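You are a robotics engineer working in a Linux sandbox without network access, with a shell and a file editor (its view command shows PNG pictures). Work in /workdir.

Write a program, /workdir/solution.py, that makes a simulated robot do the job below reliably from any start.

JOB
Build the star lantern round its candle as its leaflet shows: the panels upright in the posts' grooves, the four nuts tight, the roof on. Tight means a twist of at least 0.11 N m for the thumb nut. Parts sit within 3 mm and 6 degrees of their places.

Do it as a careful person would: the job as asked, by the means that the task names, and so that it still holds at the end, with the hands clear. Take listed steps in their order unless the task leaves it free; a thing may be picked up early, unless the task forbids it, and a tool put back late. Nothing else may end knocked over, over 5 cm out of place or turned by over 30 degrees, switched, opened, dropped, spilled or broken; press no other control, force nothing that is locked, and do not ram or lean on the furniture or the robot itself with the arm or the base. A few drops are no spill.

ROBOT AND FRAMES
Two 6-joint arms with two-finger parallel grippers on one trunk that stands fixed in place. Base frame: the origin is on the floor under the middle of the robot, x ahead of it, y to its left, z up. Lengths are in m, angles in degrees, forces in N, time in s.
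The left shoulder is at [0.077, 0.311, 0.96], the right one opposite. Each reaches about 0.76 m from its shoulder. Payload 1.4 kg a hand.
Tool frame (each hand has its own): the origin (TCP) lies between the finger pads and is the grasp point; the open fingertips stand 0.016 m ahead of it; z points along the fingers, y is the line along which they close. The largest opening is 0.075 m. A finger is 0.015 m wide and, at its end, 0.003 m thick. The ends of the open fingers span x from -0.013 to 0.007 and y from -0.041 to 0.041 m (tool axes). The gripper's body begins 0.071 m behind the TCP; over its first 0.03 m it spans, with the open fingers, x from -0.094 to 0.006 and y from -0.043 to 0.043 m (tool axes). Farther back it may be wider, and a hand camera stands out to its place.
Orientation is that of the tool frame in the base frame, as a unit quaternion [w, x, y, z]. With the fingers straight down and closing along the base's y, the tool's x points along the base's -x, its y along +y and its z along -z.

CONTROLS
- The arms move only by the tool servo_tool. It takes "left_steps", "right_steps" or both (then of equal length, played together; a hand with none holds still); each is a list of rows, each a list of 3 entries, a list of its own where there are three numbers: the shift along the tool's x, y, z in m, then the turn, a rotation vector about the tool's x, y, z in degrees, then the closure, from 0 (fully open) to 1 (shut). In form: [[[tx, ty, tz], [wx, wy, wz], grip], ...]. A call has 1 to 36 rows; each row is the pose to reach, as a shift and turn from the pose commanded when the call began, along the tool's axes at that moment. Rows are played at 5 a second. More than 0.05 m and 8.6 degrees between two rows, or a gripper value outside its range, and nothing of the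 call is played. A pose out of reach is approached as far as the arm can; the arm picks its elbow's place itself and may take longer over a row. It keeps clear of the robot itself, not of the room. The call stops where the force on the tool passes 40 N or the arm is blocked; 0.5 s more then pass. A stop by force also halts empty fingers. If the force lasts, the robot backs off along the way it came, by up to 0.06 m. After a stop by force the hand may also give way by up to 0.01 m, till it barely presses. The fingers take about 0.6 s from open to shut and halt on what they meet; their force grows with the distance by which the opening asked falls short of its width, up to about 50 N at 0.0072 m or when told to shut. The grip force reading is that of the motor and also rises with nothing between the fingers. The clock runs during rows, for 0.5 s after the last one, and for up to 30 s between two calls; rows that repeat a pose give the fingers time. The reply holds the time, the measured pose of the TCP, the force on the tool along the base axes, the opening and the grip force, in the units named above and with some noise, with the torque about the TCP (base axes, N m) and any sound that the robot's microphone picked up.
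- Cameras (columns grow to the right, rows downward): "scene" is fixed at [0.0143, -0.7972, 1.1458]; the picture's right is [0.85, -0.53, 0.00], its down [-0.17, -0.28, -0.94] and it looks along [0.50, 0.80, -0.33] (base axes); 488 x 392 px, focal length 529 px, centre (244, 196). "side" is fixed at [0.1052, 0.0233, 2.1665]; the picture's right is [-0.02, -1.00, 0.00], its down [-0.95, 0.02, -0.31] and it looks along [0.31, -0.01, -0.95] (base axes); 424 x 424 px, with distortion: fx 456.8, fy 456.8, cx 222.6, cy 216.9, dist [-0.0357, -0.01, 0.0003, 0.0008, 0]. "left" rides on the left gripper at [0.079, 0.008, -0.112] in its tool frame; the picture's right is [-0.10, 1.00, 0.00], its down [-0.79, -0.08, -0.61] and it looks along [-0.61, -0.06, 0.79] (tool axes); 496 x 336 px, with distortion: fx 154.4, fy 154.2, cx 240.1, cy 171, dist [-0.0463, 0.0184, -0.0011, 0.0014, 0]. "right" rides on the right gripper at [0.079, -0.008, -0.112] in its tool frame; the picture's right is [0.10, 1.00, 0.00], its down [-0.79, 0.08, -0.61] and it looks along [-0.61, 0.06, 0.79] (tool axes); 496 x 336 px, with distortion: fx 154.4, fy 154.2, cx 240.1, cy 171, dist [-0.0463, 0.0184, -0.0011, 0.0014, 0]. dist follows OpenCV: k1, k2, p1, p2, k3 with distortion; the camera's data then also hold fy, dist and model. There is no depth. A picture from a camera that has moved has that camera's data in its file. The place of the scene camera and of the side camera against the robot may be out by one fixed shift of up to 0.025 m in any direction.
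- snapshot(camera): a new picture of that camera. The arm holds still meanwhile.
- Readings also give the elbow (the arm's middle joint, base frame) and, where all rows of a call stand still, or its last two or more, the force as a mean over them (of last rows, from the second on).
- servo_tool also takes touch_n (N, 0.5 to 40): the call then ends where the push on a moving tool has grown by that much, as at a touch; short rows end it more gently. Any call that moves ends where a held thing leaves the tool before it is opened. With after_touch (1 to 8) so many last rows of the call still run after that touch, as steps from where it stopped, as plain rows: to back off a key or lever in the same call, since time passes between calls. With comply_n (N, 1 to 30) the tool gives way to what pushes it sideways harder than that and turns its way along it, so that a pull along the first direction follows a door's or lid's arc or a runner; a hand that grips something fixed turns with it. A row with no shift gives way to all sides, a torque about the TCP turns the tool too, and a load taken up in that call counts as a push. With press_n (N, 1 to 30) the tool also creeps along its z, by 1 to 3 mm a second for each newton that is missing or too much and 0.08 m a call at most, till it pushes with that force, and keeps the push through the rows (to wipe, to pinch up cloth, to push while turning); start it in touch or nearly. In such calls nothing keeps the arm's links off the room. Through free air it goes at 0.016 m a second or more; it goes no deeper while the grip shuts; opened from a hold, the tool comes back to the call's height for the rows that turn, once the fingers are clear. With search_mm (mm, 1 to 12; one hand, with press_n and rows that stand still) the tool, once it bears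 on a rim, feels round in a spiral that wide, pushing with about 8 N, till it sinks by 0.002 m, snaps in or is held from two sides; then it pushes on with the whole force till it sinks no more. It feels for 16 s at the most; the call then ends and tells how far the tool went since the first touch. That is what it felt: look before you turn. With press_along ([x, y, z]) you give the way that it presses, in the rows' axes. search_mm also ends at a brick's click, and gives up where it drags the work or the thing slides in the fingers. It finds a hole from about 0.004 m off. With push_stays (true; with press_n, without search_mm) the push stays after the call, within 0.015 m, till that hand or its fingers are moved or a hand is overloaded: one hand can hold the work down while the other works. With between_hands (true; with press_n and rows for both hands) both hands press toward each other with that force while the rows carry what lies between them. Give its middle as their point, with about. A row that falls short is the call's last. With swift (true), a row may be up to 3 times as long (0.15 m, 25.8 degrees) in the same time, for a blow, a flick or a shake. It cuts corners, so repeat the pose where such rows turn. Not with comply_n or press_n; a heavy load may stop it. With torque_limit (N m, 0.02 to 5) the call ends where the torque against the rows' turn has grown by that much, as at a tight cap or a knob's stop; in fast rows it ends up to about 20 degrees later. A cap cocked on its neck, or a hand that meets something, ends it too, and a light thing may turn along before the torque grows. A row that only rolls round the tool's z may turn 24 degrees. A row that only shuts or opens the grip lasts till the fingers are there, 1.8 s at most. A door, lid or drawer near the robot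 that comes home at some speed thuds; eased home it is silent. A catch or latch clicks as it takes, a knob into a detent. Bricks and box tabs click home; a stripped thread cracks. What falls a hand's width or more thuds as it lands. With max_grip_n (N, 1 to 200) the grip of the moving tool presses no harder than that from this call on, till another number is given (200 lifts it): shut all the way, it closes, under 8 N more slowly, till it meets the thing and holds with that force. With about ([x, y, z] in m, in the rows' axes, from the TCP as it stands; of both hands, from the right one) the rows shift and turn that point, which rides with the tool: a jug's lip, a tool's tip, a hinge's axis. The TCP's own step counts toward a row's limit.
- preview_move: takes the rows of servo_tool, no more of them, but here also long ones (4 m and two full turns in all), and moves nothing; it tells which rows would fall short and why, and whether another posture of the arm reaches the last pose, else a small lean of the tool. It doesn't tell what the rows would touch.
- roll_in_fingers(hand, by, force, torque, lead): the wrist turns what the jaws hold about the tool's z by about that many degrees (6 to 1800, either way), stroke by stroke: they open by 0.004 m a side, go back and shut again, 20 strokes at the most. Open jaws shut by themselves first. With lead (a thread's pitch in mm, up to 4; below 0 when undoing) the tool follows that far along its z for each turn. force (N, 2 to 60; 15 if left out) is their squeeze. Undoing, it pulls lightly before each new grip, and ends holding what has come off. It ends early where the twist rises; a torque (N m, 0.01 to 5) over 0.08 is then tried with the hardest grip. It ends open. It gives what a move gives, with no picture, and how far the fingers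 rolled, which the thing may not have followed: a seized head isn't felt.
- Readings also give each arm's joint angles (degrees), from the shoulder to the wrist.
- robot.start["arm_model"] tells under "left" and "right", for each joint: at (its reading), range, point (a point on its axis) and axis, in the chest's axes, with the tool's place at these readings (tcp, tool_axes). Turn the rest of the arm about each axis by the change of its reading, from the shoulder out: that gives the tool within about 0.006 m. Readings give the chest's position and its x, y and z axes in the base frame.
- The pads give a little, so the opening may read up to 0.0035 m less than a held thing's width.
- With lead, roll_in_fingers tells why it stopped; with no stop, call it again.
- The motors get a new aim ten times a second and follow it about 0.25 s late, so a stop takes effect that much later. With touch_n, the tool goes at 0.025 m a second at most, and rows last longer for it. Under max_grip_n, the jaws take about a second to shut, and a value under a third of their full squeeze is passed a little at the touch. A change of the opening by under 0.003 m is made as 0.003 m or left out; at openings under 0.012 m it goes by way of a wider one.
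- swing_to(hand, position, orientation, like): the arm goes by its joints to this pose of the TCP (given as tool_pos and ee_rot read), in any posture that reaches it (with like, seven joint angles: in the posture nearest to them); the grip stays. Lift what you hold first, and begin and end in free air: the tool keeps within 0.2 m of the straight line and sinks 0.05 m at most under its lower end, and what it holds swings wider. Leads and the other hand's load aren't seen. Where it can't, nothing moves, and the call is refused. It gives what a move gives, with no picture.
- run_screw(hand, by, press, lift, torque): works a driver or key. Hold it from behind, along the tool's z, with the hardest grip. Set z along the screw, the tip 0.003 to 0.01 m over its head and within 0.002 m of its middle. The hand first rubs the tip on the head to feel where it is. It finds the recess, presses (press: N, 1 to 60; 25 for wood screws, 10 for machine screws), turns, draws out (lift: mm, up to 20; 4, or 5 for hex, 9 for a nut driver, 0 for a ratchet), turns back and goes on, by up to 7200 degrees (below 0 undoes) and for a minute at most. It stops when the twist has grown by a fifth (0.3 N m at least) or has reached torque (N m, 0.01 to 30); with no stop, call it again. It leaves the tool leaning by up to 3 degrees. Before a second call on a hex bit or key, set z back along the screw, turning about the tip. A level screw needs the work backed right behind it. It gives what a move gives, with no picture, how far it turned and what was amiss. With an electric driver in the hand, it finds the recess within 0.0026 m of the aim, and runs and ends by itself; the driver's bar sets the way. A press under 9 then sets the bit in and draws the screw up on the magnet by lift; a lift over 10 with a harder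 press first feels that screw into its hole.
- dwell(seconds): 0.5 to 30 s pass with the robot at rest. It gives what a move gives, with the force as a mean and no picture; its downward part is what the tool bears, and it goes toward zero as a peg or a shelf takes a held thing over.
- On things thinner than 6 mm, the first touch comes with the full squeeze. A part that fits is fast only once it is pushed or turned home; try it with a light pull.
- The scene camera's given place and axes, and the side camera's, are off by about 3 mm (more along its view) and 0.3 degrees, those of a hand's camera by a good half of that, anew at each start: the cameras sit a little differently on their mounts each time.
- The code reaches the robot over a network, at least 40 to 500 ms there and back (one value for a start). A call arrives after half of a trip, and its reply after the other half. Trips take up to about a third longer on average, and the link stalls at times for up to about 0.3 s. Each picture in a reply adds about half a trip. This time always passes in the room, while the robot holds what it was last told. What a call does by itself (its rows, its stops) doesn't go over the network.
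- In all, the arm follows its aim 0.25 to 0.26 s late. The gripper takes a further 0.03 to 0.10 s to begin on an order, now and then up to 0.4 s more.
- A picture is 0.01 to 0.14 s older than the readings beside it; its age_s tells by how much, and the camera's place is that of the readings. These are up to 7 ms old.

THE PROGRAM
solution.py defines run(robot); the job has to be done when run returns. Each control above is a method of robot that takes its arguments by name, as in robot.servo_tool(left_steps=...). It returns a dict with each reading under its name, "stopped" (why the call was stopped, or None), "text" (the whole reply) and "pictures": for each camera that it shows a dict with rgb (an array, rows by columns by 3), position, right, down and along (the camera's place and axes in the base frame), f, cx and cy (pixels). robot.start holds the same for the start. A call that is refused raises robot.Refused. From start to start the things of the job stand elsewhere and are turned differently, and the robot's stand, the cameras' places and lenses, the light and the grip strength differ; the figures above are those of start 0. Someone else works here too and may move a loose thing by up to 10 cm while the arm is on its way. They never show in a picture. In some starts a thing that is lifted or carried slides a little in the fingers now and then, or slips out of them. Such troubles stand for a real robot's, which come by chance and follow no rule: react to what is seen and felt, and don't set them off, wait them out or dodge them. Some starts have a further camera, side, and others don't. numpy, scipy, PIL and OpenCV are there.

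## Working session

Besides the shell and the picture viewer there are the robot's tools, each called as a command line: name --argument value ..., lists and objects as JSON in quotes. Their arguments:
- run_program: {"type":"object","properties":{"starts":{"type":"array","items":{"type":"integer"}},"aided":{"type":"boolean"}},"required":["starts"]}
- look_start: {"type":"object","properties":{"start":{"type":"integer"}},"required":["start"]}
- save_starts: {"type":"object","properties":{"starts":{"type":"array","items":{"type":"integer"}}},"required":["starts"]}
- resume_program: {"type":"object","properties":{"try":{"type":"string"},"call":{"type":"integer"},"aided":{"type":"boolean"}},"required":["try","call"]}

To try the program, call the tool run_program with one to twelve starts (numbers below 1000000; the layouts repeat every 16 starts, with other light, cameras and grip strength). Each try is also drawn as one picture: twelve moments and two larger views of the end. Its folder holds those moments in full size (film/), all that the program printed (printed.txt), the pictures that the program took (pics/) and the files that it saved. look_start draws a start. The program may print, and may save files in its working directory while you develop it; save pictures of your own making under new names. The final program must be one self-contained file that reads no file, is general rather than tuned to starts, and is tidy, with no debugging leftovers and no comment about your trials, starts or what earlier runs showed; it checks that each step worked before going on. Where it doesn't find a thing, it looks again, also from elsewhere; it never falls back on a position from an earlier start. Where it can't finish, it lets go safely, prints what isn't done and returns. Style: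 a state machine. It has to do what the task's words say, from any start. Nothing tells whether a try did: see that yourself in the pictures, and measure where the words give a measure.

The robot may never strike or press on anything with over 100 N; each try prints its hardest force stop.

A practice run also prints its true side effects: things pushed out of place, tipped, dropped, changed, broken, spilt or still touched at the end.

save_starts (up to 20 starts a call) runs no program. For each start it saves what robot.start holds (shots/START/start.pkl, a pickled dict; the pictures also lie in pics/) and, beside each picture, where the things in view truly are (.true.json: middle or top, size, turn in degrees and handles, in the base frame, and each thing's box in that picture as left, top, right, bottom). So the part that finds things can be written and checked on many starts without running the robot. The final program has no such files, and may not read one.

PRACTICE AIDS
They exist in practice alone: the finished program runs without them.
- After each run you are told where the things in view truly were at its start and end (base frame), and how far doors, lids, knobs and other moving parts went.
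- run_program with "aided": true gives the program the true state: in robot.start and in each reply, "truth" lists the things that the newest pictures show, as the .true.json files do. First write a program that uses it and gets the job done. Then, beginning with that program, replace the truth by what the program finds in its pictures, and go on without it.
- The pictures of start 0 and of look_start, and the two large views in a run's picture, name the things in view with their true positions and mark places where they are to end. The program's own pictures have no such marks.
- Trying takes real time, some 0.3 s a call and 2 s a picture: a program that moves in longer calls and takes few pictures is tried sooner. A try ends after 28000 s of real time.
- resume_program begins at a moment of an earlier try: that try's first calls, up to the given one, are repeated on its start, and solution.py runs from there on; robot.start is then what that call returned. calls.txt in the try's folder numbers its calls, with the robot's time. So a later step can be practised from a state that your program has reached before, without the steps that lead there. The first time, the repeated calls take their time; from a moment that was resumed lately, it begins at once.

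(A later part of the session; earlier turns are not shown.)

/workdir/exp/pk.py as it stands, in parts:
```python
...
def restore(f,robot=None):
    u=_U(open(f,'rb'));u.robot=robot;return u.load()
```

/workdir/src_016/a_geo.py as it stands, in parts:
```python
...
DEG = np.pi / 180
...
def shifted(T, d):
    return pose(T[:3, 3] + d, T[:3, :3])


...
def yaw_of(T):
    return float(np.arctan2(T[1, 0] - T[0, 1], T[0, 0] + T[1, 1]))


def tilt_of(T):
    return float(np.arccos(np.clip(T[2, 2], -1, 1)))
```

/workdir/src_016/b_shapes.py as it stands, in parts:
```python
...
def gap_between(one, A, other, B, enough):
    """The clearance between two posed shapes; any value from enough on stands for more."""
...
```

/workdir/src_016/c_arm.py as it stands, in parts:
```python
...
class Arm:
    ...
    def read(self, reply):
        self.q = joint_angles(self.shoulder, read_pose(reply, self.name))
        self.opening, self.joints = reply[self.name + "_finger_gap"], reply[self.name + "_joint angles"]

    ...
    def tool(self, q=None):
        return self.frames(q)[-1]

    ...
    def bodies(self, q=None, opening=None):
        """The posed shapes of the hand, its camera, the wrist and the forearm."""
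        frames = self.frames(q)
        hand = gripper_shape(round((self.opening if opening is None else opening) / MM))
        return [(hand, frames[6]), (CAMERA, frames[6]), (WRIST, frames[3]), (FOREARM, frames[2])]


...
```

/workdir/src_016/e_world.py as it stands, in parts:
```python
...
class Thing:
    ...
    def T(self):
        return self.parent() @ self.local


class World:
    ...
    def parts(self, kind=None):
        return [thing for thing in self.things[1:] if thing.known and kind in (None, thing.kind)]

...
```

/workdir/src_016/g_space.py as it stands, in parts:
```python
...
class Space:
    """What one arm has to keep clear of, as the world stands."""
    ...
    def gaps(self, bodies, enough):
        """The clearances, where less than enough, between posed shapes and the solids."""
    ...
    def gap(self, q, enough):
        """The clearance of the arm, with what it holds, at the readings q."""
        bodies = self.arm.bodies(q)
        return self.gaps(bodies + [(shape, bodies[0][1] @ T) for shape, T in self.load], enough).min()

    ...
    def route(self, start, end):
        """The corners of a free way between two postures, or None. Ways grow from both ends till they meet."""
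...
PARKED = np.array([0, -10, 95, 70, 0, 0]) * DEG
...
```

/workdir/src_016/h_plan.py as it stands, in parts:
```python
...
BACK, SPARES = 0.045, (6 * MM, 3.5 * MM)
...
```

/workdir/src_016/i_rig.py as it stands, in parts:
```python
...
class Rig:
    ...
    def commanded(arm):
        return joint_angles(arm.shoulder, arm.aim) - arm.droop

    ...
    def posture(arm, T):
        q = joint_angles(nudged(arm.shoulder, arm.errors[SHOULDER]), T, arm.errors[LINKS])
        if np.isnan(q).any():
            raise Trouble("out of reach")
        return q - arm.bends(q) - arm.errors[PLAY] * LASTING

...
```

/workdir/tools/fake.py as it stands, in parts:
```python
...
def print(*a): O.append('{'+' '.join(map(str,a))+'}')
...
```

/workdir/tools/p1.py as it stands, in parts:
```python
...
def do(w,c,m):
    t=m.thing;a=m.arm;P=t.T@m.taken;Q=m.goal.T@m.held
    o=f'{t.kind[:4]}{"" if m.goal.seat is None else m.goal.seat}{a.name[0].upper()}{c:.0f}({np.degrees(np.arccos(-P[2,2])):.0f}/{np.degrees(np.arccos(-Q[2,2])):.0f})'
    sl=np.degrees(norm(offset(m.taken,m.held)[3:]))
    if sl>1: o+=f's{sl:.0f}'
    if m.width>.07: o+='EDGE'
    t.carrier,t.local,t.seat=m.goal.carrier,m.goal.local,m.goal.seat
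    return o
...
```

```bash
cd /workdir; cat exp/dev.py exp/r3.py exp/pk.py exp/tap.py; cat tools/seg.sh; cat tools/p1.py; ls tools; ls runs | tail -14; ls runs/016_start49 | head -30
```

```text
import os as _os, traceback as _tb
_sc=np.array([1e3]*3+[57.3]*3)
_KIND={'lantern base':'base','candle cup':'cup','battery candle':'candle','grooved post':'post','star panel':'panel','top frame':'frame','lantern roof':'roof','thumb nut':'nut'}
_J=[None];_merit=merit
_START=int(_os.getcwd().split('start')[-1].split('_')[0].split('/')[0]) if 'start' in _os.getcwd() else -1
def _f(a,d=1): return '['+' '.join(f'{x:.{d}f}' for x in np.ravel(a))+']'
def _wrap(cls,name,after):
    f=getattr(cls,name)
    def g(self,*a,**k):
        r=f(self,*a,**k);after(self,r,*a,**k);return r
    setattr(cls,name,g)
_poses=open('poses.pkl','wb')
def _true(robot,t):
    L=[x for x in robot.last.get('truth') or [] if _KIND.get(x['name'])==t.kind]
    if not L: return ''
    x=min(L,key=lambda x:norm(x['centre']-t.middle))
    return f' T:{t.kind}{_f(np.array(x["centre"])*1e3,0)} yaw{x["yaw"]} tilt{x["tilt"]} z{x["foot_top_z"]}' if norm(x['centre']-t.middle)<.04 else f' T:{t.kind}?'
def _looked(rig,views,*arms):
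    j=_J[0];t=j.thing;w=j.world;o=f'   look#{rig.robot.n} {"".join(a.name[0] for a in arms)}'
    if t is not None and t.known:
        m=j.move
        if m and m.thing is t and m.goal.carrier.known:
            if t.carrier is m.arm: o+=' goal'+_f(offset(m.goal.T,t.T)*_sc)+' in'+_f(offset(inv(m.held),t.local)*_sc)+f' gap{m.arm.opening*1e3:.1f}'
            elif j.state=='take': o+=' grasp'+_f(offset(np.eye(4),inv(t.T@m.taken)@m.arm.tool())*_sc)
            else: o+=' goal'+_f(offset(m.goal.T,t.T)*_sc)
        o+=' m'+_f(_merit(views,t.shape,t.T,w.screens(t))[1:],2)+(f' v{_f(t.votes)}' if t.kind=='post' and j.state in('take','align') else '')+_true(rig.robot,t)
        if j.state in('screw','tighten') and w.base.known: o+=f' base{_f(w.base.T[:2,3]*1e3)} {np.degrees(yaw_of(w.base.T)):.1f}'
    print(o)
    for k,v in enumerate(views):
        _pickle.dump((rig.robot.n-len(views)+k+1,v.arm.name,v.T,[(x.kind,x.T) for x in w.things if x.known],[(a.frames(),a.opening) for a in w.arms],j.state,w.things.index(t) if t else None,[x.known for x in w.things]),_poses);_poses.flush()
_wrap(Rig,'look',_looked)
def drive(robot,job,state,until=lambda j,s:False):
    _J[0]=job;t0=_time.time();last=None
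    while state and not until(job,state):
        job.state=state
        if state in('choose','take','carry','align','insert','release','tighten','mount','recover'):
            job.calls=robot.n;save((job,state),f's{robot.n:04d}.pkl')
        t=job.thing;o=f'#{robot.n} t={robot.last["t"]:.0f} r={_time.time()-t0:.0f} cpu={_time.process_time():.0f} {state} {t.kind if t else ""}';last=state
        if state=='take':
            m=job.move;P=t.T@m.taken;Q=m.goal.T@m.held
            o+=f' {m.arm.name} seat={m.goal.seat} at{_f(t.middle*1e3,0)} tilt{np.degrees(tilt_of(t.T)):.0f} yaw{np.degrees(yaw_of(t.local)):.0f} tool {np.degrees(np.arccos(min(-P[2,2],1))):.0f}/{np.degrees(np.arccos(min(-Q[2,2],1))):.0f} slant{np.degrees(norm(offset(m.taken,m.held)[3:])):.0f} open{m.opening*1e3:.0f} stop{m.stop*1e3:.0f}'
        if state in('screw','tighten'): o+=f' {job.move.arm.name} turned{np.degrees(job.move.turned):.0f}'
        if state=='plan' and t.kind=='post': o+=' v'+_f(t.votes)
        if state=='carry': o+=f' seat={job.move.goal.seat}'
        print(o)
        try: state=job.step(state)
        except Exception: print('CRASH',_tb.format_exc()[-1200:]);break
    job.calls=robot.n;save((job,state),f's{robot.n:04d}.pkl');print('end',robot.n,state)
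def begin(robot):
    robot=Tap(robot)
    if robot.start['t']<0.01: return robot,Job(robot),'orient'
    run,call=open('/workdir/resume.txt').read().split()
    job,state=restore(f'/workdir/runs/{run}/s{int(call):04d}.pkl',robot);robot.n=int(call);open('first.txt','w').write(call)
    return robot,job,state
def _moved(rig,r,arm,T,*a,**k):
    j=_J[0]
    if j.state in('insert','lift') and j.move.thing.carrier is arm: print(f'   move#{rig.robot.n} {_f([x*1e3 if np.ndim(x)==0 else x[0] for x in a[:1]])} {_f(offset(j.move.goal.T,j.move.thing.T)[:3]*1e3)} aim{_f(offset(rig.aimed(arm),arm.tool())[:3]*1e3)} F{_f(rig.robot.last[arm.name+"_contact_force"],0)}')
_wrap(Rig,'line',_moved);_wrap(Rig,'stir',_moved)
def _say(rig,tag,arm):
    r=rig.robot.last;lag=offset(arm.aim,read_pose(r,arm.name))*_sc
    print(f'     {tag}#{rig.robot.n} stop={r["stopped"]} M{_f(r[arm.name+"_moment"],2)} F{_f(r[arm.name+"_contact_force"],0)} roll{np.degrees(arm.q[5]):.1f} lag{_f(lag)} gap{arm.opening*1e3:.1f}')
_wrap(Rig,'twist',lambda rig,r,arm,T:_say(rig,'twist',arm))
_oh=Job.open_hand
def _open_hand(job,opening):
    if job.state=='screw': _say(job.rig,'turn',job.move.arm)
    _oh(job,opening)
Job.open_hand=_open_hand
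_fo=World.follow
def _follow(w,thing,views,dev):
    A=thing.T@pose(thing.shape.centre);r=_fo(w,thing,views,dev);d=offset(A,thing.T@pose(thing.shape.centre))*_sc
    if norm(d)>1e-6 or (dev is not SLIDE and r.edges<.3): print(f'   follow {thing.kind} {_f(d)} m{_f(r,2)}')
    return r
World.follow=_follow
def run(robot):
    robot,job,state=begin(robot);t0=_time.time();drive(robot,job,state,lambda j,s:_time.time()-t0>10800)


import pickle as _pickle, io as _io
class _P(_pickle.Pickler):
    def persistent_id(s,o):
        g=globals()
        if isinstance(o,type) and g.get(o.__name__) is o and not o.__module__.startswith(('scipy','numpy')): return ('c',o.__name__)
        if isinstance(o,Shape):
            for k,v in SHAPES.items():
                if v is o: return ('s',k)
            for k,v in g.items():
                if v is o: return ('c',k)
        if type(o).__name__=='Tap': return ('r',0)
    def reducer_override(s,o):
        if type(o).__name__=='View':
            return (type(o).__new__,(type(o),),{k:v for k,v in o.__dict__.items() if k not in('image','chances','screens')}) if 0 else (_view,({k:v for k,v in o.__dict__.items() if k not in('image','chances','screens')},))
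        return NotImplemented
class _view:
    def __new__(c,d):
        v=View.__new__(View);v.__dict__.update(d);v.image=v.rgb.astype(np.float32);v.chances=tone_chances(v.rgb);v.screens=[];return v
class _U(_pickle.Unpickler):
    robot=None
    def persistent_load(s,p): return {'c':lambda:globals()[p[1]],'s':lambda:SHAPES[p[1]],'r':lambda:s.robot}[p[0]]()
def save(o,f): _P(open(f,'wb'),4).dump(o)
def restore(f,robot=None):
    u=_U(open(f,'rb'));u.robot=robot;return u.load()


import pickle as _pickle, builtins as _b, time as _time
class Tap:
    def __init__(s,robot):
        s._r=robot; s.start=robot.start; s.Refused=robot.Refused; s._f=open('log.pkl','wb'); s.n=0
        _pickle.dump(dict(robot.start),s._f); s.last=dict(robot.start); s.truth=robot.start.get('truth')
    def __getattr__(s,name):
        def f(**k):
            r=getattr(s._r,name)(**k); s.n+=1; s.last.update(r)
            _pickle.dump((name,k,dict(r)),s._f); s._f.flush(); return r
        return f
_out=open('out.txt','w')
def print(*a): _b.print(*a,file=_out,flush=True)
np.set_printoptions(precision=3,suppress=True,linewidth=170)
#!/bin/sh
# seg.sh run from to : compact log segment
awk -v a=$2 -v b=$3 '{ if (match($0,/#[0-9]+/)) n=substr($0,RSTART+1,RLENGTH-1)+0; if (n>=a && n<=b) print }' /workdir/runs/$1/out.txt | sed -E 's/ r=[0-9]+ cpu=[0-9]+//; s/-0\.0\b/0/g; s/\b0\.0\b/0/g; s/ z\[[^]]*\]//; s/\.0 tilt/ t/; s/T:[a-z]+/T/; s/^ +//; s/look#/L/; s/move#/M/; s/ gap[0-9.]+//' | cut -c1-${4:-170}
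exec(open('/workdir/tools/lib.py').read())
def world_of(s):
    st=pickle.load(open(f'/workdir/shots/{s}/start.pkl','rb'));T={}
    for f in glob.glob(f'/workdir/shots/{s}/pics/*.true.json'):
        for t in json.load(open(f))['things']: T[(t['name'],tuple(t['centre']))]=t
    tr=list(T.values());w=World(st);w.put(w.mat,truth_mat(tr),spread(1,1))
    for t in tr:
        k=KIND[t['name']];th=[x for x in w.things if x.kind==k and not x.known][0];c=apply(inv(w.mat.T),t['centre']);R=rot_z(t['yaw']*DEG-yaw_of(w.mat.T))
        if t['tilt']>80: R=R@rot_x(np.pi/2)
        elif t['tilt']>5: R=rot_exp(np.array([0,-1.,0] if abs(c[0])>.17 else [-np.sign(c[1]),0,0])*t['tilt']*DEG)@R
        w.put(th,w.mat.T@w.dropped(k,R,c),spread(1,1))
    for a in w.arms: a.q=PARKED.copy();a.errors[:]=0
    return w
def do(w,c,m):
    t=m.thing;a=m.arm;P=t.T@m.taken;Q=m.goal.T@m.held
    o=f'{t.kind[:4]}{"" if m.goal.seat is None else m.goal.seat}{a.name[0].upper()}{c:.0f}({np.degrees(np.arccos(-P[2,2])):.0f}/{np.degrees(np.arccos(-Q[2,2])):.0f})'
    sl=np.degrees(norm(offset(m.taken,m.held)[3:]))
    if sl>1: o+=f's{sl:.0f}'
    if m.width>.07: o+='EDGE'
    t.carrier,t.local,t.seat=m.goal.carrier,m.goal.local,m.goal.seat
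    return o
def relay(w,t,site):
    for R,_ in RESTS[t.kind]:
        c,m=plan_move(w,t,rests(w,t,R,site))
        if m: return '~'+do(w,c,m)
    return 'NORELAY-'+t.kind
if __name__=='__main__':
  for s in map(int,sys.argv[1:]):
    w=world_of(s);t0=time.time();g,bl=work_spots(w)[0];o=[f'{s}: spot {g.T[:2,3].round(3)} {np.degrees(yaw_of(g.T)):.0f} c{g.cost:.1f}']
    for t in bl: o.append(relay(w,t,g.local))
    c,m=plan_move(w,w.base,[Goal(w.mat,g.local@pose(R=rot_z(k*np.pi/2))) for k in range(4)]);o.append(do(w,c,m) if m else 'NOBASE')
    for k in ['cup','candle']+['post']*4+['panel']*4+['frame']+['nut']*len(w.parts('nut'))+['roof']:
        for att in range(3):
            L=sorted([t for t in w.parts(k) if t.seat is None],key=lambda t:norm(t.middle-w.arms[0].shoulder[:3,3]));t=L[0]
            c,m=plan_move(w,t,seats(w,k))
            if m: o.append(do(w,c,m));break
            o.append(relay(w,t,w.base.local))
        else: o.append('FAIL');break
    print(*o,f't={time.time()-t0:.0f}',flush=True)
b1.py
ba0.py
c0.py
c1.py
c2.py
c3.py
d1.py
d2.py
d3.py
dry.py
ed.py
f1.py
f2.py
fake.py
fdev.py
g1.py
g2.py
g3.py
g4.py
jr.py
jumps.py
k1.py
k2.py
kin0.py
ld.py
lib.py
m1.py
mont.py
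nl.py
p1.py
seg.sh
sh.py
t1.py
t2.py
t3.py
t4.py
t5.py
t6.py
tr.py
tr2.py
v0.py
z1.py
zm.py
014_start47
015_start11
016_start48
016_start49
016_start50
016_start51
016_start52
016_start53
016_start56
016_start57
016_start58
016_start59
016_start62
016_start63
calls.txt
film
film.png
log.pkl
out.txt
pics
poses.pkl
printed.txt
s0039.pkl
s0043.pkl
s0044.pkl
s0045.pkl
s0046.pkl
s0047.pkl
solution.py
```

```bash
cd /workdir; cut -c1-200 runs/016_start49/out.txt | head -80
```

```text
#0 t=0 r=0 cpu=1 orient 
#0 t=0 r=3 cpu=3 survey 
#39 t=72 r=236 cpu=38 choose 
#39 t=72 r=237 cpu=38 inspect nut
   look#41 l m[0.45 0.80 330.24] T:nut[509 46 757] yaw55.0 tilt0 z[0.749, 0.765]
   look#43 l m[0.38 0.78 234.00] T:nut[509 46 757] yaw55.0 tilt0 z[0.749, 0.765]
#43 t=112 r=270 cpu=40 plan nut
#43 t=112 r=299 cpu=46 take nut left seat=None at[503 50 759] tilt0 yaw-6 tool 0/0 slant0 open29 stop0
setback in take: there is no free way
#44 t=120 r=312 cpu=49 recover nut
#44 t=120 r=312 cpu=49 choose nut
#44 t=120 r=312 cpu=49 inspect base
   follow base [0.0 0.0 0.0 0.0 0.0 0.0] m[0.00 0.00 0.00 0.00]
#44 t=120 r=326 cpu=59 plan base
#44 t=120 r=326 cpu=59 take base left seat=None at[563 154 809] tilt0 yaw71 tool 0/0 slant0 open16 stop0
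setback in take: there is no free way
#45 t=135 r=339 cpu=61 recover base
#45 t=135 r=339 cpu=61 choose base
#45 t=135 r=339 cpu=61 inspect base
   follow base [0.0 0.0 0.0 0.0 0.0 0.0] m[0.00 0.00 0.00 0.00]
#45 t=135 r=353 cpu=73 plan base
#45 t=135 r=353 cpu=73 take base left seat=None at[563 154 809] tilt0 yaw71 tool 0/0 slant0 open16 stop0
setback in take: there is no free way
#46 t=150 r=368 cpu=75 recover base
#46 t=150 r=368 cpu=75 choose base
#46 t=150 r=368 cpu=76 inspect base
   follow base [0.0 0.0 0.0 0.0 0.0 0.0] m[0.00 0.00 0.00 0.00]
#46 t=150 r=381 cpu=88 plan base
#46 t=150 r=381 cpu=88 take base left seat=None at[563 154 809] tilt0 yaw71 tool 10/10 slant0 open16 stop0
setback in take: there is no free way
#47 t=165 r=396 cpu=91 recover base
#47 t=165 r=396 cpu=91 choose base
#47 t=165 r=396 cpu=91 inspect cup
CRASH Traceback (most recent call last):
  File "solution.py", line 2659, in drive
    try: state=job.step(state)
               ~~~~~~~~^^^^^^^
  File "solution.py", line 1919, in step
    return getattr(self, state)()
           ~~~~~~~~~~~~~~~~~~~~^^
  File "solution.py", line 2122, in inspect
    Finder(world, views).find([thing], middle - 0.02, middle + 0.02, 0.7)
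    ~~~~~~~~~~~~~~~~~~~~~~~~~^^^^^^^^^^^^^^^^^^^^^^^^^^^^^^^^^^^^^^^^^^^^
  File "solution.py", line 1271, in find
    for middle, turns in self.guesses(kind, np.array(low), np.array(high)):
                         ~~~~~~~~~~~~^^^^^^^^^^^^^^^^^^^^^^^^^^^^^^^^^^^^^
  File "solution.py", line 1202, in guesses
    volume = np.array([np.pad(tone_map(self.views, masks, apply(self.mat, floor + UP * level), tone)[0], pad)
                              ~~~~~~~~^^^^^^^^^^^^^^^^^^^^^^^^^^^^^^^^^^^^^^^^^^^^^^^^^^^^^^^^^^^^^^
  File "solution.py", line 1126, in tone_map
    return (total / weights).astype(np.float32), weights
           ^^^^^^^^^^^^^^^^^^^^^^^^
AttributeError: 'float' object has no attribute 'astype'

end 47 inspect
```

```bash
cd /workdir; cat src/c_arm.py; cat tools/lib.py; cat tools/sh.py
```

```text
# ---------------------------------------------------------------- arms

UPPER_ARM, FOREARM_SPAN, WRIST_SPAN = 0.264, np.array([-0.06, 0.0, 0.245]), 0.074
TCP = np.array([0.044, 0.0, 0.1664])
LIMITS = np.array([[-140, 140], [-80, 115], [24, 168], [-85.5, 85.5], [-84, 84], [-115, 115]]) * DEG
JOINT_AXES = (2, 1, 1, 1, 0, 2)

# An arm's errors: joint offsets, sag per N m, the shoulder's place, two link lengths,
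# the camera's mount, and the play that the last motion has left in the joints.
OFFSETS, SAG, SHOULDER, LINKS, MOUNT, PLAY = (
    slice(0, 6), slice(6, 10), slice(10, 16), slice(16, 18), slice(18, 24), slice(24, 30))
PLAY_SPREAD = np.array([0.16, 0.06, 0.06, 0.09, 0.1, 0.1]) * DEG
USUAL_ERRORS = np.r_[np.zeros(6), 0.05, 0, 0.4, 1.25, np.zeros(4), -0.7, np.zeros(15)] * DEG
ERROR_SPREAD = np.r_[np.array([1.6, 0.9, 0.9, 2.5, 2.5, 3.5, 0.04, 0.08, 0.2, 0.2]) * DEG, [6 * MM] * 3,
                     [0.7 * DEG] * 3, [0.9 * MM] * 2, [2 * MM] * 3, [0.25 * DEG] * 3, PLAY_SPREAD]


def link_frames(shoulder, q, stretch=(0.0, 0.0)):
    """The frames of the six joints and of the tool. The joints: swing, shoulder, elbow, pitch, side, roll."""
    spans = ((0, 0, 0), (0.02, 0, 0), (0, 0, UPPER_ARM + stretch[0]), FOREARM_SPAN + stretch[1] * UP,
             (0, 0, WRIST_SPAN), (0, 0, 0))
    frames, T = [], shoulder
    for span, axis, angle in zip(spans, JOINT_AXES, q):
        T = T @ pose(span, (rot_x, rot_y, rot_z)[axis](angle))
        frames.append(T)
    return frames + [T @ pose(TCP)]


def joint_angles(shoulder, T, stretch=(0.0, 0.0)):
    """The joint angles for one tool pose or a stack of them; NaN out of reach."""
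    T = inv(shoulder) @ T
    R = T[..., :3, :3]
    wrist = T[..., :3, 3] - R @ TCP
    swing = np.arctan2(wrist[..., 1], wrist[..., 0])
    c, s = np.cos(swing)[..., None], np.sin(swing)[..., None]
    ahead, across = c * R[..., 0, :] + s * R[..., 1, :], c * R[..., 1, :] - s * R[..., 0, :]
    pitch = np.arctan2(ahead[..., 2], R[..., 2, 2]) % (2 * np.pi)
    u = np.hypot(wrist[..., 0], wrist[..., 1]) - 0.02 - WRIST_SPAN * np.sin(pitch)
    v = wrist[..., 2] - WRIST_SPAN * np.cos(pitch)
    span = FOREARM_SPAN + stretch[1] * UP
    upper, fore, crook = UPPER_ARM + stretch[0], norm(span), np.arctan2(-span[0], span[2])
    bend = (u * u + v * v - upper ** 2 - fore ** 2) / (2 * upper * fore)
    bend = np.arccos(np.where(np.abs(bend) <= 1, bend, np.nan))
    lean = np.arctan2(u, v) - np.arctan2(fore * np.sin(bend), upper + fore * np.cos(bend))
    return np.stack([swing, lean, bend + crook, pitch - lean - bend - crook,
                     -np.arcsin(np.clip(across[..., 2], -1, 1)), np.arctan2(across[..., 0], across[..., 1])], -1)


def gravity_torques(q):
    """What the arm's weight puts on the shoulder, elbow, pitch and side joints, in N m."""
    a1, a2, a3, side = q[..., 1], q[..., 1] + q[..., 2], q[..., 1:4].sum(-1), q[..., 4]
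    pitch = (0.98 + 0.53 * np.cos(side)) * np.sin(a3)
    elbow = pitch + 17.7 * (0.245 * np.sin(a2) - 0.06 * np.cos(a2))
    return np.stack([elbow + 7.4 * np.sin(a1), elbow, pitch, 0.53 * np.cos(a3) * np.sin(side)], -1)


def twists(T):
    """The matrix that turns a nudge of pose T into a twist about the world's origin."""
    J = np.eye(6)
    J[:3, 3:] = skew(T[:3, 3])
    return J


def spun(R):
    return np.kron(np.eye(2), R)


def read_pose(reply, hand):
    w, x, y, z = reply[hand + "_ee_rot"]
    return pose(reply[hand + "_tool_pos"], Rotation.from_quat([x, y, z, w]).as_matrix())


def camera_pose(picture):
    U, _, V = np.linalg.svd(np.c_[picture["right"], picture["down"], picture["along"]])
    return pose(picture["position"], U @ V)


class Arm:
    """What is known of one arm: its readings, and the errors between them and its true pose."""

    def __init__(self, name, start, first):
        self.name, self.side = name, 1 if name == "left" else -1
        self.shoulder = pose((0.06, 0.3 * self.side, 0.96))
        self.states = slice(first, first + len(ERROR_SPREAD))
        self.errors = USUAL_ERRORS.copy()
        self.aim = read_pose(start, name)
        self.mount = inv(self.aim) @ camera_pose(start["pictures"][name])
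        self.closure, self.width, self.droop, self.adrift = 0.0, 0.0, np.zeros(6), True
        self.read(start)

    def read(self, reply):
        self.q = joint_angles(self.shoulder, read_pose(reply, self.name))
        self.opening, self.joints = reply[self.name + "_finger_gap"], reply[self.name + "_joint angles"]

    @property
    def holds(self):
        """Whether the fingers still stand on what they took."""
        return self.width > 0 and self.opening > max(0.4 * self.width, self.width - 5 * MM)

    def bends(self, q):
        more = np.zeros(np.shape(q))
        more[..., 1:5] = gravity_torques(q) * self.errors[SAG]
        return self.errors[OFFSETS] + more

    def frames(self, q=None):
        """The true frames at the readings q, or as the arm stands."""
        q, play = (self.q, self.errors[PLAY]) if q is None else (q, 0)
        return link_frames(nudged(self.shoulder, self.errors[SHOULDER]), q + self.bends(q) + play,
                           self.errors[LINKS])

    def tool(self, q=None):
        return self.frames(q)[-1]

    def eye(self):
        """The camera's true pose in the tool's frame."""
        return nudged(self.mount, self.errors[MOUNT])

    def downward(self):
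        """The way to command the tool beyond what it rests on, so that the soft joints press straight down."""
        return -UP - 0.28 * rot_z(self.q[0])[:, 0]

    def solve(self, T):
        """The readings at which the tool truly stands at T; NaN where it cannot."""
        q = joint_angles(nudged(self.shoulder, self.errors[SHOULDER]), T, self.errors[LINKS])
        q = q - self.bends(q)
        return np.where(((q > LIMITS[:, 0]) & (q < LIMITS[:, 1])).all(-1, keepdims=True), q, np.nan)

    def slopes(self, camera=False):
        """The twist of the tool, or of its camera, for a change of each error."""
        frames = self.frames()
        J = np.zeros((6, len(ERROR_SPREAD)))
        for i, (T, axis) in enumerate(zip(frames, JOINT_AXES)):
            J[:, i] = np.r_[np.cross(T[:3, 3], T[:3, axis]), T[:3, axis]]
        J[:, SAG] = J[:, 1:5] * gravity_torques(self.q)
        J[:, SHOULDER] = twists(frames[0])
        J[:3, LINKS] = np.c_[frames[1][:3, 2], frames[2][:3, 2]]
        J[:, PLAY] = J[:, OFFSETS]
        if camera:
            J[:, MOUNT] = twists(frames[-1] @ self.eye()) @ spun(frames[-1][:3, :3])
        return J

    def bodies(self, q=None, opening=None):
        """The posed shapes of the hand, its camera, the wrist and the forearm."""
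        frames = self.frames(q)
        hand = gripper_shape(round((self.opening if opening is None else opening) / MM))
        return [(hand, frames[6]), (CAMERA, frames[6]), (WRIST, frames[3]), (FOREARM, frames[2])]


def tool_pose(place, heading, tilt, roll=0.0):
    """Fingers down, leaning by tilt towards heading, then rolled about their own axis."""
    return pose(place, rot_z(heading) @ rot_y(np.pi - tilt) @ rot_z(roll))
import glob,pickle,sys,time,json,os
for _f in sorted(glob.glob('/workdir/src/[a-y]_*.py')): exec(compile(open(_f).read(),_f,'exec'))
exec(open('/workdir/exp/pk.py').read())
sys.path.insert(0,'/workdir/tools')
from ld import sheet
np.set_printoptions(precision=3,suppress=True,linewidth=170)
def load(run):
    d=glob.glob(f'/workdir/runs/{run}')[0];f=open(d+'/log.pkl','rb');st=pickle.load(f);log=[]
    while True:
        try: log.append(pickle.load(f))
        except Exception: break
    return st,log
def shots(log): return [(k['camera'],r['pictures'][k['camera']]) for n,k,r in log if n=='snapshot']
KIND={'lantern base':'base','candle cup':'cup','battery candle':'candle','grooved post':'post','star panel':'panel','top frame':'frame','lantern roof':'roof','thumb nut':'nut'}
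def truth_poses(tr):
    out=[]
    for t in tr:
        k=KIND[t['name']];R=rot_z(t['yaw']*DEG);c=np.array(t['centre'])
        out.append((k,pose(c-[0,0,t['size'][2]/2],R),t['tilt']))
    return out
def truth_mat(tr):
    fr=[t for t in tr if t['name']=='top frame'][0];y=(fr['yaw']+90)*DEG
    return pose(np.r_[fr['centre'][:2],MAT_Z]-rot_z(y)@[.07,-.29,0],rot_z(y))
def draw(w,v,sc=2,things=None):
    im=cv2.resize(v.rgb,None,fx=sc,fy=sc,interpolation=cv2.INTER_CUBIC)
    for t in things or [t for t in w.things if t.known]:
        o=Outline(v,t.shape,t.T,v.screens+w.screens(t),1.5)
        if len(o):
            for uv,d,s in zip(o.uv,o.shift,o.strength):
                cv2.circle(im,tuple(np.round(((uv+.5)*sc-.5)*16).astype(int)),12,(0,255,255) if abs(d)<.7 and s>.1 else (255,0,255),-1,cv2.LINE_AA,4)
    return im
class Rep:
    "replays logged replies in order"
    Refused=KeyError
    def __init__(s,st,log,n=0): s.n=n;s.start=st;s.log=log
    def __getattr__(s,name):
        def f(**k):
            while s.log[s.n][0]!=name:
                if name=='swing_to': return dict(s.log[s.n-1][2],**s.state())
                s.n+=1
            s.n+=1;return s.log[s.n-1][2]
        return f
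    def state(s):
        d=dict(s.start)
        for e in s.log[:s.n]: d.update(e[2])
        return dict(d,stopped=None)
def vscore(w,v):
    w.place_view(v);O=[Outline(v,t.shape,t.T,v.screens+w.screens(t),1.5) for t in w.things if t.known]
    return sum(o.support()[o.rim].sum() for o in O)/max(sum(o.rim.sum() for o in O),1)
# sh.py run cols half scale calls... : pictures with overlays, cropped round the current thing (half=0: whole); n or n:x,y ; suffix r = raw
exec(open('/workdir/tools/lib.py').read())
def stream(f):
    f=open(f,'rb')
    while True:
        try: yield pickle.load(f)
        except Exception: return
def looks(run,want=None):
    d=f'/workdir/runs/{run}';n0=int(open(d+'/first.txt').read()) if os.path.exists(d+'/first.txt') else 0
    P={e[0]:e for e in stream(d+'/poses.pkl')}
    for n,e in enumerate(stream(d+'/log.pkl')):
        if n and e[0]=='snapshot' and (want is None or n+n0 in want):
            v=View(e[2]['pictures'][e[1]['camera']]);p=P.get(n+n0)
            if not p: yield n+n0,v,[],None,None;continue
            _,name,v.T,things,arms,state,cur,known=p;k=HANDS.index(name);v.name=name
            v.screens=[(gripper_shape(round(o/MM)),F[6],1.5*MM) for F,o in arms]+[(CAMERA,arms[1-k][0][6],3*MM)]
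            yield n+n0,v,things,(sum(known[:cur]) if cur is not None and known[cur] else None),state
def others(things,i): return [(SHAPES[k],T,.2*MM) for j,(k,T) in enumerate(things) if j and j!=i]+[(STANDS,things[0][1],0)]
if __name__=='__main__':
    run,cols,half,sc=sys.argv[1],int(sys.argv[2]),int(sys.argv[3]),float(sys.argv[4]);ims=[]
    A=[(int(a.split(':')[0].rstrip('r')),a) for a in sys.argv[5:]];L={e[0]:e for e in looks(run,{n for n,_ in A})}
    for n,a in A:
        _,v,things,cur,state=L[n];im=cv2.resize(v.rgb,None,fx=sc,fy=sc,interpolation=cv2.INTER_CUBIC if sc>1 else cv2.INTER_AREA)
        for i,(k,T) in enumerate(things if 'r' not in a else []):
            o=Outline(v,SHAPES[k],T,v.screens+others(things,i),1.5)
            if len(o):
                for uv,d,s in zip(o.uv,o.shift,o.strength):
                    cv2.circle(im,tuple(np.round(((uv+.5)*sc-.5)*16).astype(int)),9 if sc>1.5 else 4,(0,255,255) if abs(d)<.7 and s>.1 else (255,0,255),-1,cv2.LINE_AA,4)
        if half:
            c=np.array(list(map(int,a.split(':')[1].split(',')))) if ':' in a else v.project(apply(things[cur][1],SHAPES[things[cur][0]].centre*[1,1,.5]))[0] if cur is not None else v.size/2
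            h=int(half*sc);x,y=np.clip((c*sc).astype(int),h,np.array(im.shape[1::-1])-h);im=im[y-h:y+h,x-h:x+h]
        ims.append(im)
    sheet(ims,cols,'/workdir/o.png',labels=[a for _,a in A])
```

```bash
cd /workdir; export OMP_NUM_THREADS=1 OPENBLAS_NUM_THREADS=1; mkdir -p /tmp/an; cat > /tmp/an/a49.py <<'E'
exec(open('/workdir/tools/p1.py').read().split("def do(")[0])
job,state=restore('/workdir/runs/016_start49/s0043.pkl')
w=job.world
print('mat',w.mat.T[:3,3],np.degrees(yaw_of(w.mat.T)))
for t in w.parts(): print(t.kind,(t.middle*1e3).round(0),np.degrees(tilt_of(t.T)).round(0))
for a in w.arms:
    print(a.name,np.degrees(a.q).round(1),a.tool()[:3,3], 'gap',Space(w,a).gap(a.q,0.03))
    print(np.degrees(a.errors).round(2))
m=job.move;a=m.arm;T=m.thing.T@m.taken
q=job.rig.posture(a,shifted(T,-T[:3,2]*BACK));print(np.degrees(q))
sp=Space(w,a);print(sp.gap(q,.03))
for b in a.bodies(q): print(sp.gaps([b],.03))
E
python /tmp/an/a49.py
```

```text
mat [0.532 0.139 0.751] 2.149863885741572
base [563. 154. 809.] 0.0
cup [421. 349. 759.] 0.0
candle [344. 428. 776.] 0.0
frame [ 614. -149.  764.] 0.0
roof [ 415. -202.  773.] 0.0
post [506. 328. 793.] 0.0
panel [502. 438. 796.] 1.0
nut [421. 243. 759.] 0.0
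post [508. 268. 793.] 0.0
panel [544. 440. 795.] 1.0
nut [364. 293. 759.] 0.0
post [581. 330. 793.] 0.0
panel [586. 441. 795.] 1.0
nut [503.  50. 759.] 0.0
post [583. 270. 793.] 0.0
panel [628. 443. 795.] 1.0
nut [365. 292. 756.] 96.0
left [-20.2  51.7  68.   21.7   6.7   7.1] [0.597 0.093 0.835] gap 0.02341957843686459
[ 0.19 -0.48  0.18  1.28 -0.79  0.43  0.06  0.14  0.3   1.51  0.05  0.04  0.16  0.06 -0.3   0.04 -0.01 -0.03 -0.18 -0.03  0.08  0.03 -0.18  0.01 -0.15 -0.02 -0.02 -0.05
 -0.05  0.09]
right [ 5.1 -9.7 94.7 70.1 -0.2 -0.2] [ 0.328 -0.272  1.064] gap 0.029999999999999995
[ 0.09 -1.22  0.55  0.04 -1.7  -0.48  0.1   0.1   0.18  1.46 -0.04 -0.07 -0.13  0.06 -0.76 -0.   -0.04  0.02 -0.16  0.02  0.    0.24 -0.07 -0.01  0.    0.    0.    0.
  0.    0.  ]
[-34.514  60.877  50.831  66.387   1.065  99.305]
0.029216511485288893
[0.029 0.03  0.03  0.03  0.03  0.03 ]
[0.03 0.03 0.03]
[0.03 0.03]
[0.03 0.03]
```

```bash
cd /workdir; export OMP_NUM_THREADS=1 OPENBLAS_NUM_THREADS=1; cat >> /tmp/an/a49.py <<'E'
print('route',sp.route(a.q,q))
names=[t.kind for t in w.parts()]+['mat','stands','table','room','platform','h','c','w','f']
for u in np.linspace(0,1,12):
    qq=a.q+u*(q-a.q)
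    g=[(round(min(gap_between(s,T,b,B,.03+gr)-gr for b,B in a.bodies(qq))*1e3),n) for (s,T,gr),n in zip(sp.solids,names)]
    print(u.round(2),sorted(g)[:3])
job,state=restore('/workdir/runs/016_start49/s0044.pkl');w=job.world;a=w.arms[0];sp=Space(w,a)
print(np.degrees(a.q),a.opening,sp.gap(a.q,.03),job.rig.commanded(a)/DEG)
print(sp.route(a.q,q)); print(sp.route(a.q,PARKED))
for qq in (a.q,):
    g=[(round(min(gap_between(s,T,b,B,.03+gr)-gr for b,B in a.bodies(qq))*1e3),n) for (s,T,gr),n in zip(sp.solids,names)]
    print(sorted(g)[:3])
E
python /tmp/an/a49.py | tail -22; cat runs/016_start49/calls.txt | tail -12 | cut -c1-200
```

```text
0.029216511485288893
[0.029 0.03  0.03  0.03  0.03  0.03 ]
[0.03 0.03 0.03]
[0.03 0.03]
[0.03 0.03]
route [array([-0.352,  0.658,  1.186,  0.477,  0.116,  0.124]), array([-0.602,  0.94 ,  0.887,  1.208,  0.019,  1.733]), array([-0.602,  1.063,  0.887,  1.159,  0.019,  1.733])]
0.0 [(23, 'base'), (30, 'c'), (30, 'candle')]
0.09 [(25, 'base'), (30, 'c'), (30, 'candle')]
0.18 [(15, 'base'), (30, 'c'), (30, 'candle')]
0.27 [(5, 'base'), (30, 'c'), (30, 'candle')]
0.36 [(-5, 'base'), (30, 'c'), (30, 'candle')]
0.45 [(-5, 'base'), (26, 'nut'), (30, 'c')]
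0.55 [(2, 'base'), (27, 'nut'), (30, 'c')]
0.64 [(16, 'base'), (28, 'nut'), (30, 'c')]
0.73 [(26, 'base'), (29, 'nut'), (30, 'c')]
0.82 [(26, 'base'), (30, 'c'), (30, 'candle')]
0.91 [(26, 'base'), (30, 'c'), (30, 'candle')]
1.0 [(29, 'base'), (30, 'c'), (30, 'candle')]
[-20.185  52.171  67.731  21.681   6.717   7.226] 0.0283 0.009526492600928733 [-20.218  52.507  67.637  21.832   6.502   7.149]
None
None
[(10, 'base'), (30, 'c'), (30, 'candle')]
36 65.1 s snapshot
37 69.2 s servo_tool
38 69.2 s snapshot
39 71.9 s servo_tool
40 107.2 s servo_tool
41 107.3 s snapshot
42 112.3 s servo_tool
43 112.4 s snapshot
44 120.5 s servo_tool
45 134.7 s servo_tool
46 149.7 s servo_tool
47 164.9 s servo_tool
```

```bash
cd /workdir; for s in 56 58; do echo == $s; grep -nE "^#|setback|follow|CRASH|not done" runs/016_start$s/out.txt | sed -E 's/ r=[0-9]+ cpu=[0-9]+//; s/^[0-9]+://' | grep -vE " (choose|plan|lift|inspect|align|release|put) " | cut -c1-150 | head -64; done
```

```text
== 56
#0 t=0 orient 
#0 t=0 survey 
#43 t=114 take base right seat=None at[532 -110 805] tilt0 yaw56 tool 0/0 slant0 open16 stop0
   follow base [0.0 0.0 0.0 0.0 0.0 0.0] m[106.56 0.26 0.78 4715.70]
#54 t=140 carry base seat=None
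#66 t=166 take cup left seat=0 at[424 254 754] tilt28 yaw-3 tool 10/18 slant0 open52 stop0
#77 t=188 carry cup seat=0
#89 t=216 insert cup
   follow cup [0.1 -0.3 1.4 -5.7 3.0 -0.4] m[7.41 0.29 0.47 643.03]
#97 t=230 check cup
setback in check: the cup has not come home
#97 t=230 recover cup
   follow cup [0.0 0.0 0.0 0.0 0.0 0.0] m[-0.40 0.22 0.40 1030.03]
#102 t=245 take cup right seat=0 at[369 122 770] tilt6 yaw140 tool 18/24 slant0 open52 stop0
   follow cup [0.5 0.9 0.0 -0.0 -0.1 -3.1] m[8.40 0.29 0.60 556.39]
#114 t=281 carry cup seat=0
   follow cup [0.7 0.9 2.6 -5.4 4.3 -0.1] m[14.88 0.22 0.61 1503.46]
setback in align: the cup has slid in the fingers
#124 t=296 recover cup
#127 t=308 redirect cup
#127 t=308 carry cup seat=0
#140 t=327 insert cup
   follow cup [0.0 0.0 0.0 0.0 0.0 0.0] m[-0.30 0.17 0.40 619.08]
#148 t=340 check cup
#152 t=349 take candle right seat=0 at[313 -203 773] tilt0 yaw-1 tool 18/19 slant0 open46 stop0
   follow candle [0.5 0.2 -16.1 2.4 -4.5 0.0] m[8.43 0.33 0.52 1382.92]
#161 t=367 redirect candle
#161 t=367 carry candle seat=None
   follow candle [0.0 0.0 0.0 0.0 0.0 0.0] m[-167.68 0.01 0.05 3393.20]
setback in inspect: the candle is not where it was
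#173 t=385 recover candle
#173 t=385 search candle
   follow candle [0.0 0.0 0.0 0.0 0.0 0.0] m[-191.82 0.01 0.05 3922.42]
setback in inspect: the candle is not where it was
#228 t=532 recover candle
#228 t=532 search candle
setback in search: a candle is nowhere to be seen
#283 t=681 recover candle
#283 t=681 search candle
   follow candle [0.0 0.0 0.0 0.0 0.0 0.0] m[-138.88 0.02 0.15 3430.37]
setback in inspect: the candle is not where it was
#315 t=770 recover candle
#315 t=770 search candle
   follow candle [0.0 0.0 0.0 0.0 0.0 0.0] m[-190.56 0.01 0.02 3665.86]
setback in inspect: the candle is not where it was
#362 t=906 recover candle
#362 t=906 search candle
setback in search: a candle is nowhere to be seen
#417 t=1048 recover candle
#417 t=1048 search candle
   follow candle [0.0 0.0 0.0 0.0 0.0 0.0] m[-137.42 0.02 0.15 3394.63]
setback in inspect: the candle is not where it was
#449 t=1135 recover candle
#449 t=1135 search candle
   follow candle [0.0 0.0 0.0 0.0 0.0 0.0] m[-191.87 0.01 0.01 3685.68]
setback in inspect: the candle is not where it was
#496 t=1261 recover candle
#496 t=1261 search candle
setback in search: a candle is nowhere to be seen
#551 t=1410 recover candle
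#551 t=1410 finish candle
not done: 1 candle, 4 post, 4 panel, 1 frame, 4 nut, 1 roof
== 58
#0 t=0 orient 
#0 t=0 survey 
#43 t=119 take cup left seat=None at[371 127 758] tilt2 yaw0 tool 2/0 slant0 open52 stop0
   follow cup [0.0 0.0 0.0 0.0 0.0 0.0] m[-1.94 0.15 0.44 933.82]
setback in take: the cup is not where it was
#46 t=130 recover cup
#46 t=130 search cup
setback in search: a cup is nowhere to be seen
#102 t=286 recover cup
#106 t=302 take candle left seat=None at[453 174 776] tilt0 yaw0 tool 0/0 slant0 open46 stop0
#115 t=323 carry candle seat=None
setback in carry: stopped in row 11 (left hand): the held thing left the tool; the commanded pose is now the measured one
#117 t=336 recover candle
#121 t=341 search candle
#131 t=369 take base left seat=None at[521 43 809] tilt0 yaw67 tool 0/0 slant0 open16 stop0
#142 t=400 carry base seat=None
#151 t=424 search cup
setback in search: a cup is nowhere to be seen
#207 t=583 recover cup
#207 t=583 search cup
setback in search: a cup is nowhere to be seen
#265 t=743 recover cup
#265 t=743 search cup
setback in inspect: the cup is not where it was
#305 t=867 recover cup
#305 t=867 search cup
setback in search: a cup is nowhere to be seen
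#360 t=1009 recover cup
#360 t=1009 search cup
setback in search: a cup is nowhere to be seen
#415 t=1150 recover cup
#415 t=1150 search cup
setback in search: a cup is nowhere to be seen
#470 t=1290 recover cup
#470 t=1290 search cup
setback in search: a cup is nowhere to be seen
#525 t=1437 recover cup
#525 t=1437 finish cup
not done: 1 cup, 1 candle, 4 post, 4 panel, 1 frame, 4 nut, 1 roof
```

```bash
cd /workdir; export OMP_NUM_THREADS=1 OPENBLAS_NUM_THREADS=1; tools/seg.sh 016_start58 39 47; tools/seg.sh 016_start56 62 174 150 | grep -v "^M"; python tools/sh.py 016_start58 4 50 3 41 41r 43 43r 46 46r
```

```text
#39 t=79 choose 
#39 t=79 inspect cup
L41 l m[0.42 0.70 1764.25] T[377 124 757] yaw14 t0
L43 l m[0.22 0.43 1669.42] T[377 124 757] yaw14 t0
#43 t=119 plan cup
#43 t=119 take cup left seat=None at[371 127 758] tilt2 yaw0 tool 2/0 slant0 open52 stop0
L46 l grasp[-0.4 -2.7 -47.5 -2.1 -0.4 0.1] m[0.15 0.44 933.82] T[377 124 757] yaw14 t0
follow cup [0 0 0 0 0 0] m[-1.94 0.15 0.44 933.82]
setback in take: the cup is not where it was
#46 t=130 recover cup
#46 t=130 choose cup
#46 t=130 search cup
L62 lr goal[0.3 -1.4 0 -0.3 -0.4 -0.3] m[0.27 0.86 6809.94] T[356 123 807] yaw180 t0
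#62 t=155 choose base
#62 t=155 inspect cup
L64 l m[0.40 0.74 1274.82] T[411 253 756] yaw21 t27
L66 l m[0.47 0.67 1145.92] T[411 253 756] yaw21 t27
#66 t=166 plan cup
#66 t=166 take cup left seat=0 at[424 254 754] tilt28 yaw-3 tool 10/18 slant0 open52 stop0
L69 l grasp[0.5 -1.1 -44.1 -1.1 0.3 0.9] m[0.42 0.75 1008.53] T[411 253 756] yaw21 t27
L71 l grasp[-0.5 -0.5 -1.5 0.3 1.0 -0.2] m[0.43 0.78 1608.31] T[411 253 756] yaw21 t27
L73 l grasp[0 0 -0.5 0.1 0.4 0.1] m[0.45 0.74 1614.11] T[411 253 756] yaw21 t27
#74 t=183 lift cup
L77 l goal[55.7 129.6 -3.3 -14.1 26.9 126.1] in[-1.3 -0.2 1.5 0 -2.6 0] m[0.32 0.71 1471.05] T[412 253 770] yaw21 t26
#77 t=188 carry cup seat=0
#80 t=204 align cup
L83 lr goal[-2.7 1.5 109.9 0.6 1.1 0] in[0.1 -0.2 -0.6 -0.1 -1.5 0] m[0.45 0.72 1898.78] T[353 124 881] yaw-105 t1
L86 lr goal[-0.9 0.5 24.6 0 0 0] in[0.1 -0.2 -0.6 -0.1 -1.6 0] m[0.29 0.49 1740.55] T[354 124 796] yaw-105 t1
L89 lr goal[0.5 -0.1 7.6 -0.1 -0.2 0] in[0.1 -0.2 -0.6 -0.1 -1.6 0] m[0.24 0.42 1710.14] T[356 123 779] yaw-105 t0
#89 t=216 insert cup
L92 lr goal[0.3 -0.3 -0.9 0 0.1 0.2] in[0.7 -0.2 -0.1 -0.1 -1.4 0] m[0.12 0.22 861.16] T[356 122 771] yaw-105 t0
#92 t=223 release cup
L97 lr goal[0.2 -0.1 -1.6 -0.1 -0.1 0.1] m[0.12 0.39 534.71] T[356 123 771] yaw-105 t0
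follow cup [0.1 -0.3 1.4 -5.7 3.0 -0.4] m[7.41 0.29 0.47 643.03]
#97 t=230 check cup
setback in check: the cup has not come home
#97 t=230 recover cup
#97 t=230 choose cup
#97 t=230 inspect cup
L100 l m[0.19 0.41 441.13] T[356 123 771] yaw-105 t0
L102 l m[0.22 0.41 584.79] T[356 123 771] yaw-105 t0
follow cup [0 0 0 0 0 0] m[-0.40 0.22 0.40 1030.03]
#102 t=245 plan cup
#102 t=245 take cup right seat=0 at[369 122 770] tilt6 yaw140 tool 18/24 slant0 open52 stop0
L106 r grasp[-1.6 -1.1 -50.0 0.3 -0.3 0.2] m[0.18 0.52 561.06] T[356 123 771] yaw-105 t0
follow cup [0.5 0.9 0 0 -0.1 -3.1] m[8.40 0.29 0.60 556.39]
L108 r grasp[-2.0 0.1 -0.9 0.1 -0.1 0.8] m[0.18 0.53 1034.70] T[356 123 771] yaw-105 t0
L110 r grasp[0.2 0.9 0.9 0.1 0.2 0.6] m[0.18 0.50 1047.86] T[356 123 771] yaw-105 t0
#111 t=270 lift cup
L114 r goal[-1.0 -1.0 111.5 -4.4 2.8 7.2] in[-0.2 0 -0.3 0 -1.1 0] m[0.35 0.77 1395.33] T[355 122 882] yaw-105 t0
#114 t=281 carry cup seat=0
#115 t=283 align cup
L118 rl goal[-0.1 -0.9 106.2 1.2 -1.2 0.4] in[-0.2 -0.1 -0.7 0 -3.3 0] m[0.37 0.77 1916.49] T[356 122 877] yaw-112 t4
L121 rl goal[1.0 1.1 29.6 0.6 -0.8 0.1] in[-0.3 -0.1 -0.7 0.1 -3.5 0] m[0.27 0.67 1754.24] T[357 124 800] yaw-113 t3
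L124 rl goal[-0.1 0.1 9.3 0.2 -0.1 0] in[-0.3 -0.1 -0.8 0.1 -3.7 0] m[0.22 0.59 1664.40] T[356 123 780] yaw-113 t2
follow cup [0.7 0.9 2.6 -5.4 4.3 -0.1] m[14.88 0.22 0.61 1503.46]
setback in align: the cup has slid in the fingers
#124 t=296 recover cup
L126 r goal[-0.1 -0.2 103.9 -2.6 1.7 -0.2] in[1.7 0 2.3 0 -3.7 0] m[0.33 0.73 1415.13] T[356 123 874] yaw-113 t2
#127 t=308 redirect cup
#127 t=308 carry cup seat=0
#128 t=309 align cup
L131 rl goal[0.5 0.2 105.1 1.3 -1.3 0] in[-0.5 0 0.1 0 -2.5 0] m[0.35 0.77 1858.14] T[356 123 876] yaw-113 t5
L134 rl goal[-0.5 0.6 26.6 0.1 -0.2 0.1] in[-0.4 0 0 0 -2.6 0] m[0.25 0.60 1615.92] T[355 124 797] yaw-113 t3
L137 rl goal[0.3 1.3 9.1 0.3 -0.2 0] in[-0.5 0 -0.1 0 -2.9 0] m[0.24 0.58 1599.35] T[356 124 780] yaw-113 t3
L140 rl goal[0.2 1.0 8.8 0.1 -0.1 0.1] in[-0.5 0 -0.1 0 -3.1 0] m[0.25 0.58 1651.04] T[356 124 779] yaw-113 t3
#140 t=327 insert cup
L143 rl goal[-0.1 -0.2 0.3 0.8 -0.9 0.2] in[0.2 0 0.2 -0.1 -3.9 0] m[0.07 0.47 962.96] T[356 123 772] yaw-113 t2
#143 t=334 release cup
L148 lr goal[0.1 0 0 1.6 0.8 0.5] m[0.17 0.40 619.08] T[356 123 771] yaw-113 t0
follow cup [0 0 0 0 0 0] m[-0.30 0.17 0.40 619.08]
#148 t=340 check cup
#148 t=340 choose cup
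#148 t=340 inspect candle
L150 r m[0.34 0.76 1464.34] T[299 -203 769] yaw55 t0
L152 r m[0.30 0.81 1727.13] T[299 -203 769] yaw55 t0
#152 t=349 plan candle
#152 t=349 take candle right seat=0 at[313 -203 773] tilt0 yaw-1 tool 18/19 slant0 open46 stop0
L155 r grasp[-0.9 -0.1 -45.6 0.1 -0.2 -0.2] m[0.35 0.55 1008.99] T[299 -203 769] yaw55 t0
L157 r grasp[0.4 -0.4 0 0.1 0.2 0.2] m[0.34 0.53 1657.84] T[299 -203 769] yaw55 t0
#158 t=361 lift candle
L161 r goal[-56.9 -326.4 -0.9 -2.4 0.5 -21.4] in[0.6 -0.1 0.2 0 1.3 0] m[0.12 0.41 1624.64] T[298 -204 769] yaw45 t3
follow candle [0.5 0.2 -16.1 2.4 -4.5 0] m[8.43 0.33 0.52 1382.92]
#161 t=367 redirect candle
#161 t=367 carry candle seat=None
#162 t=369 put candle
L163 r goal[-4.0 -0.9 15.6 0.5 -0.5 -0.2] in[-0.1 0 -0.1 0 -0.8 0] m[0.36 0.54 1378.46] T[294 -204 786] yaw45 t1
#164 t=374 release candle
L169 lr goal[-1.4 0.1 -1.0 -0.2 -0.2 0.1] m[0.01 0.02 909.11] T?
#169 t=378 choose candle
#169 t=378 inspect candle
L171 r m[0.01 0.03 1667.14] T?
L173 r m[0.01 0.07 1722.65] T?
follow candle [0 0 0 0 0 0] m[-167.68 0.01 0.05 3393.20]
setback in inspect: the candle is not where it was
#173 t=385 recover candle
#173 t=385 choose candle
#173 t=385 search candle
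```

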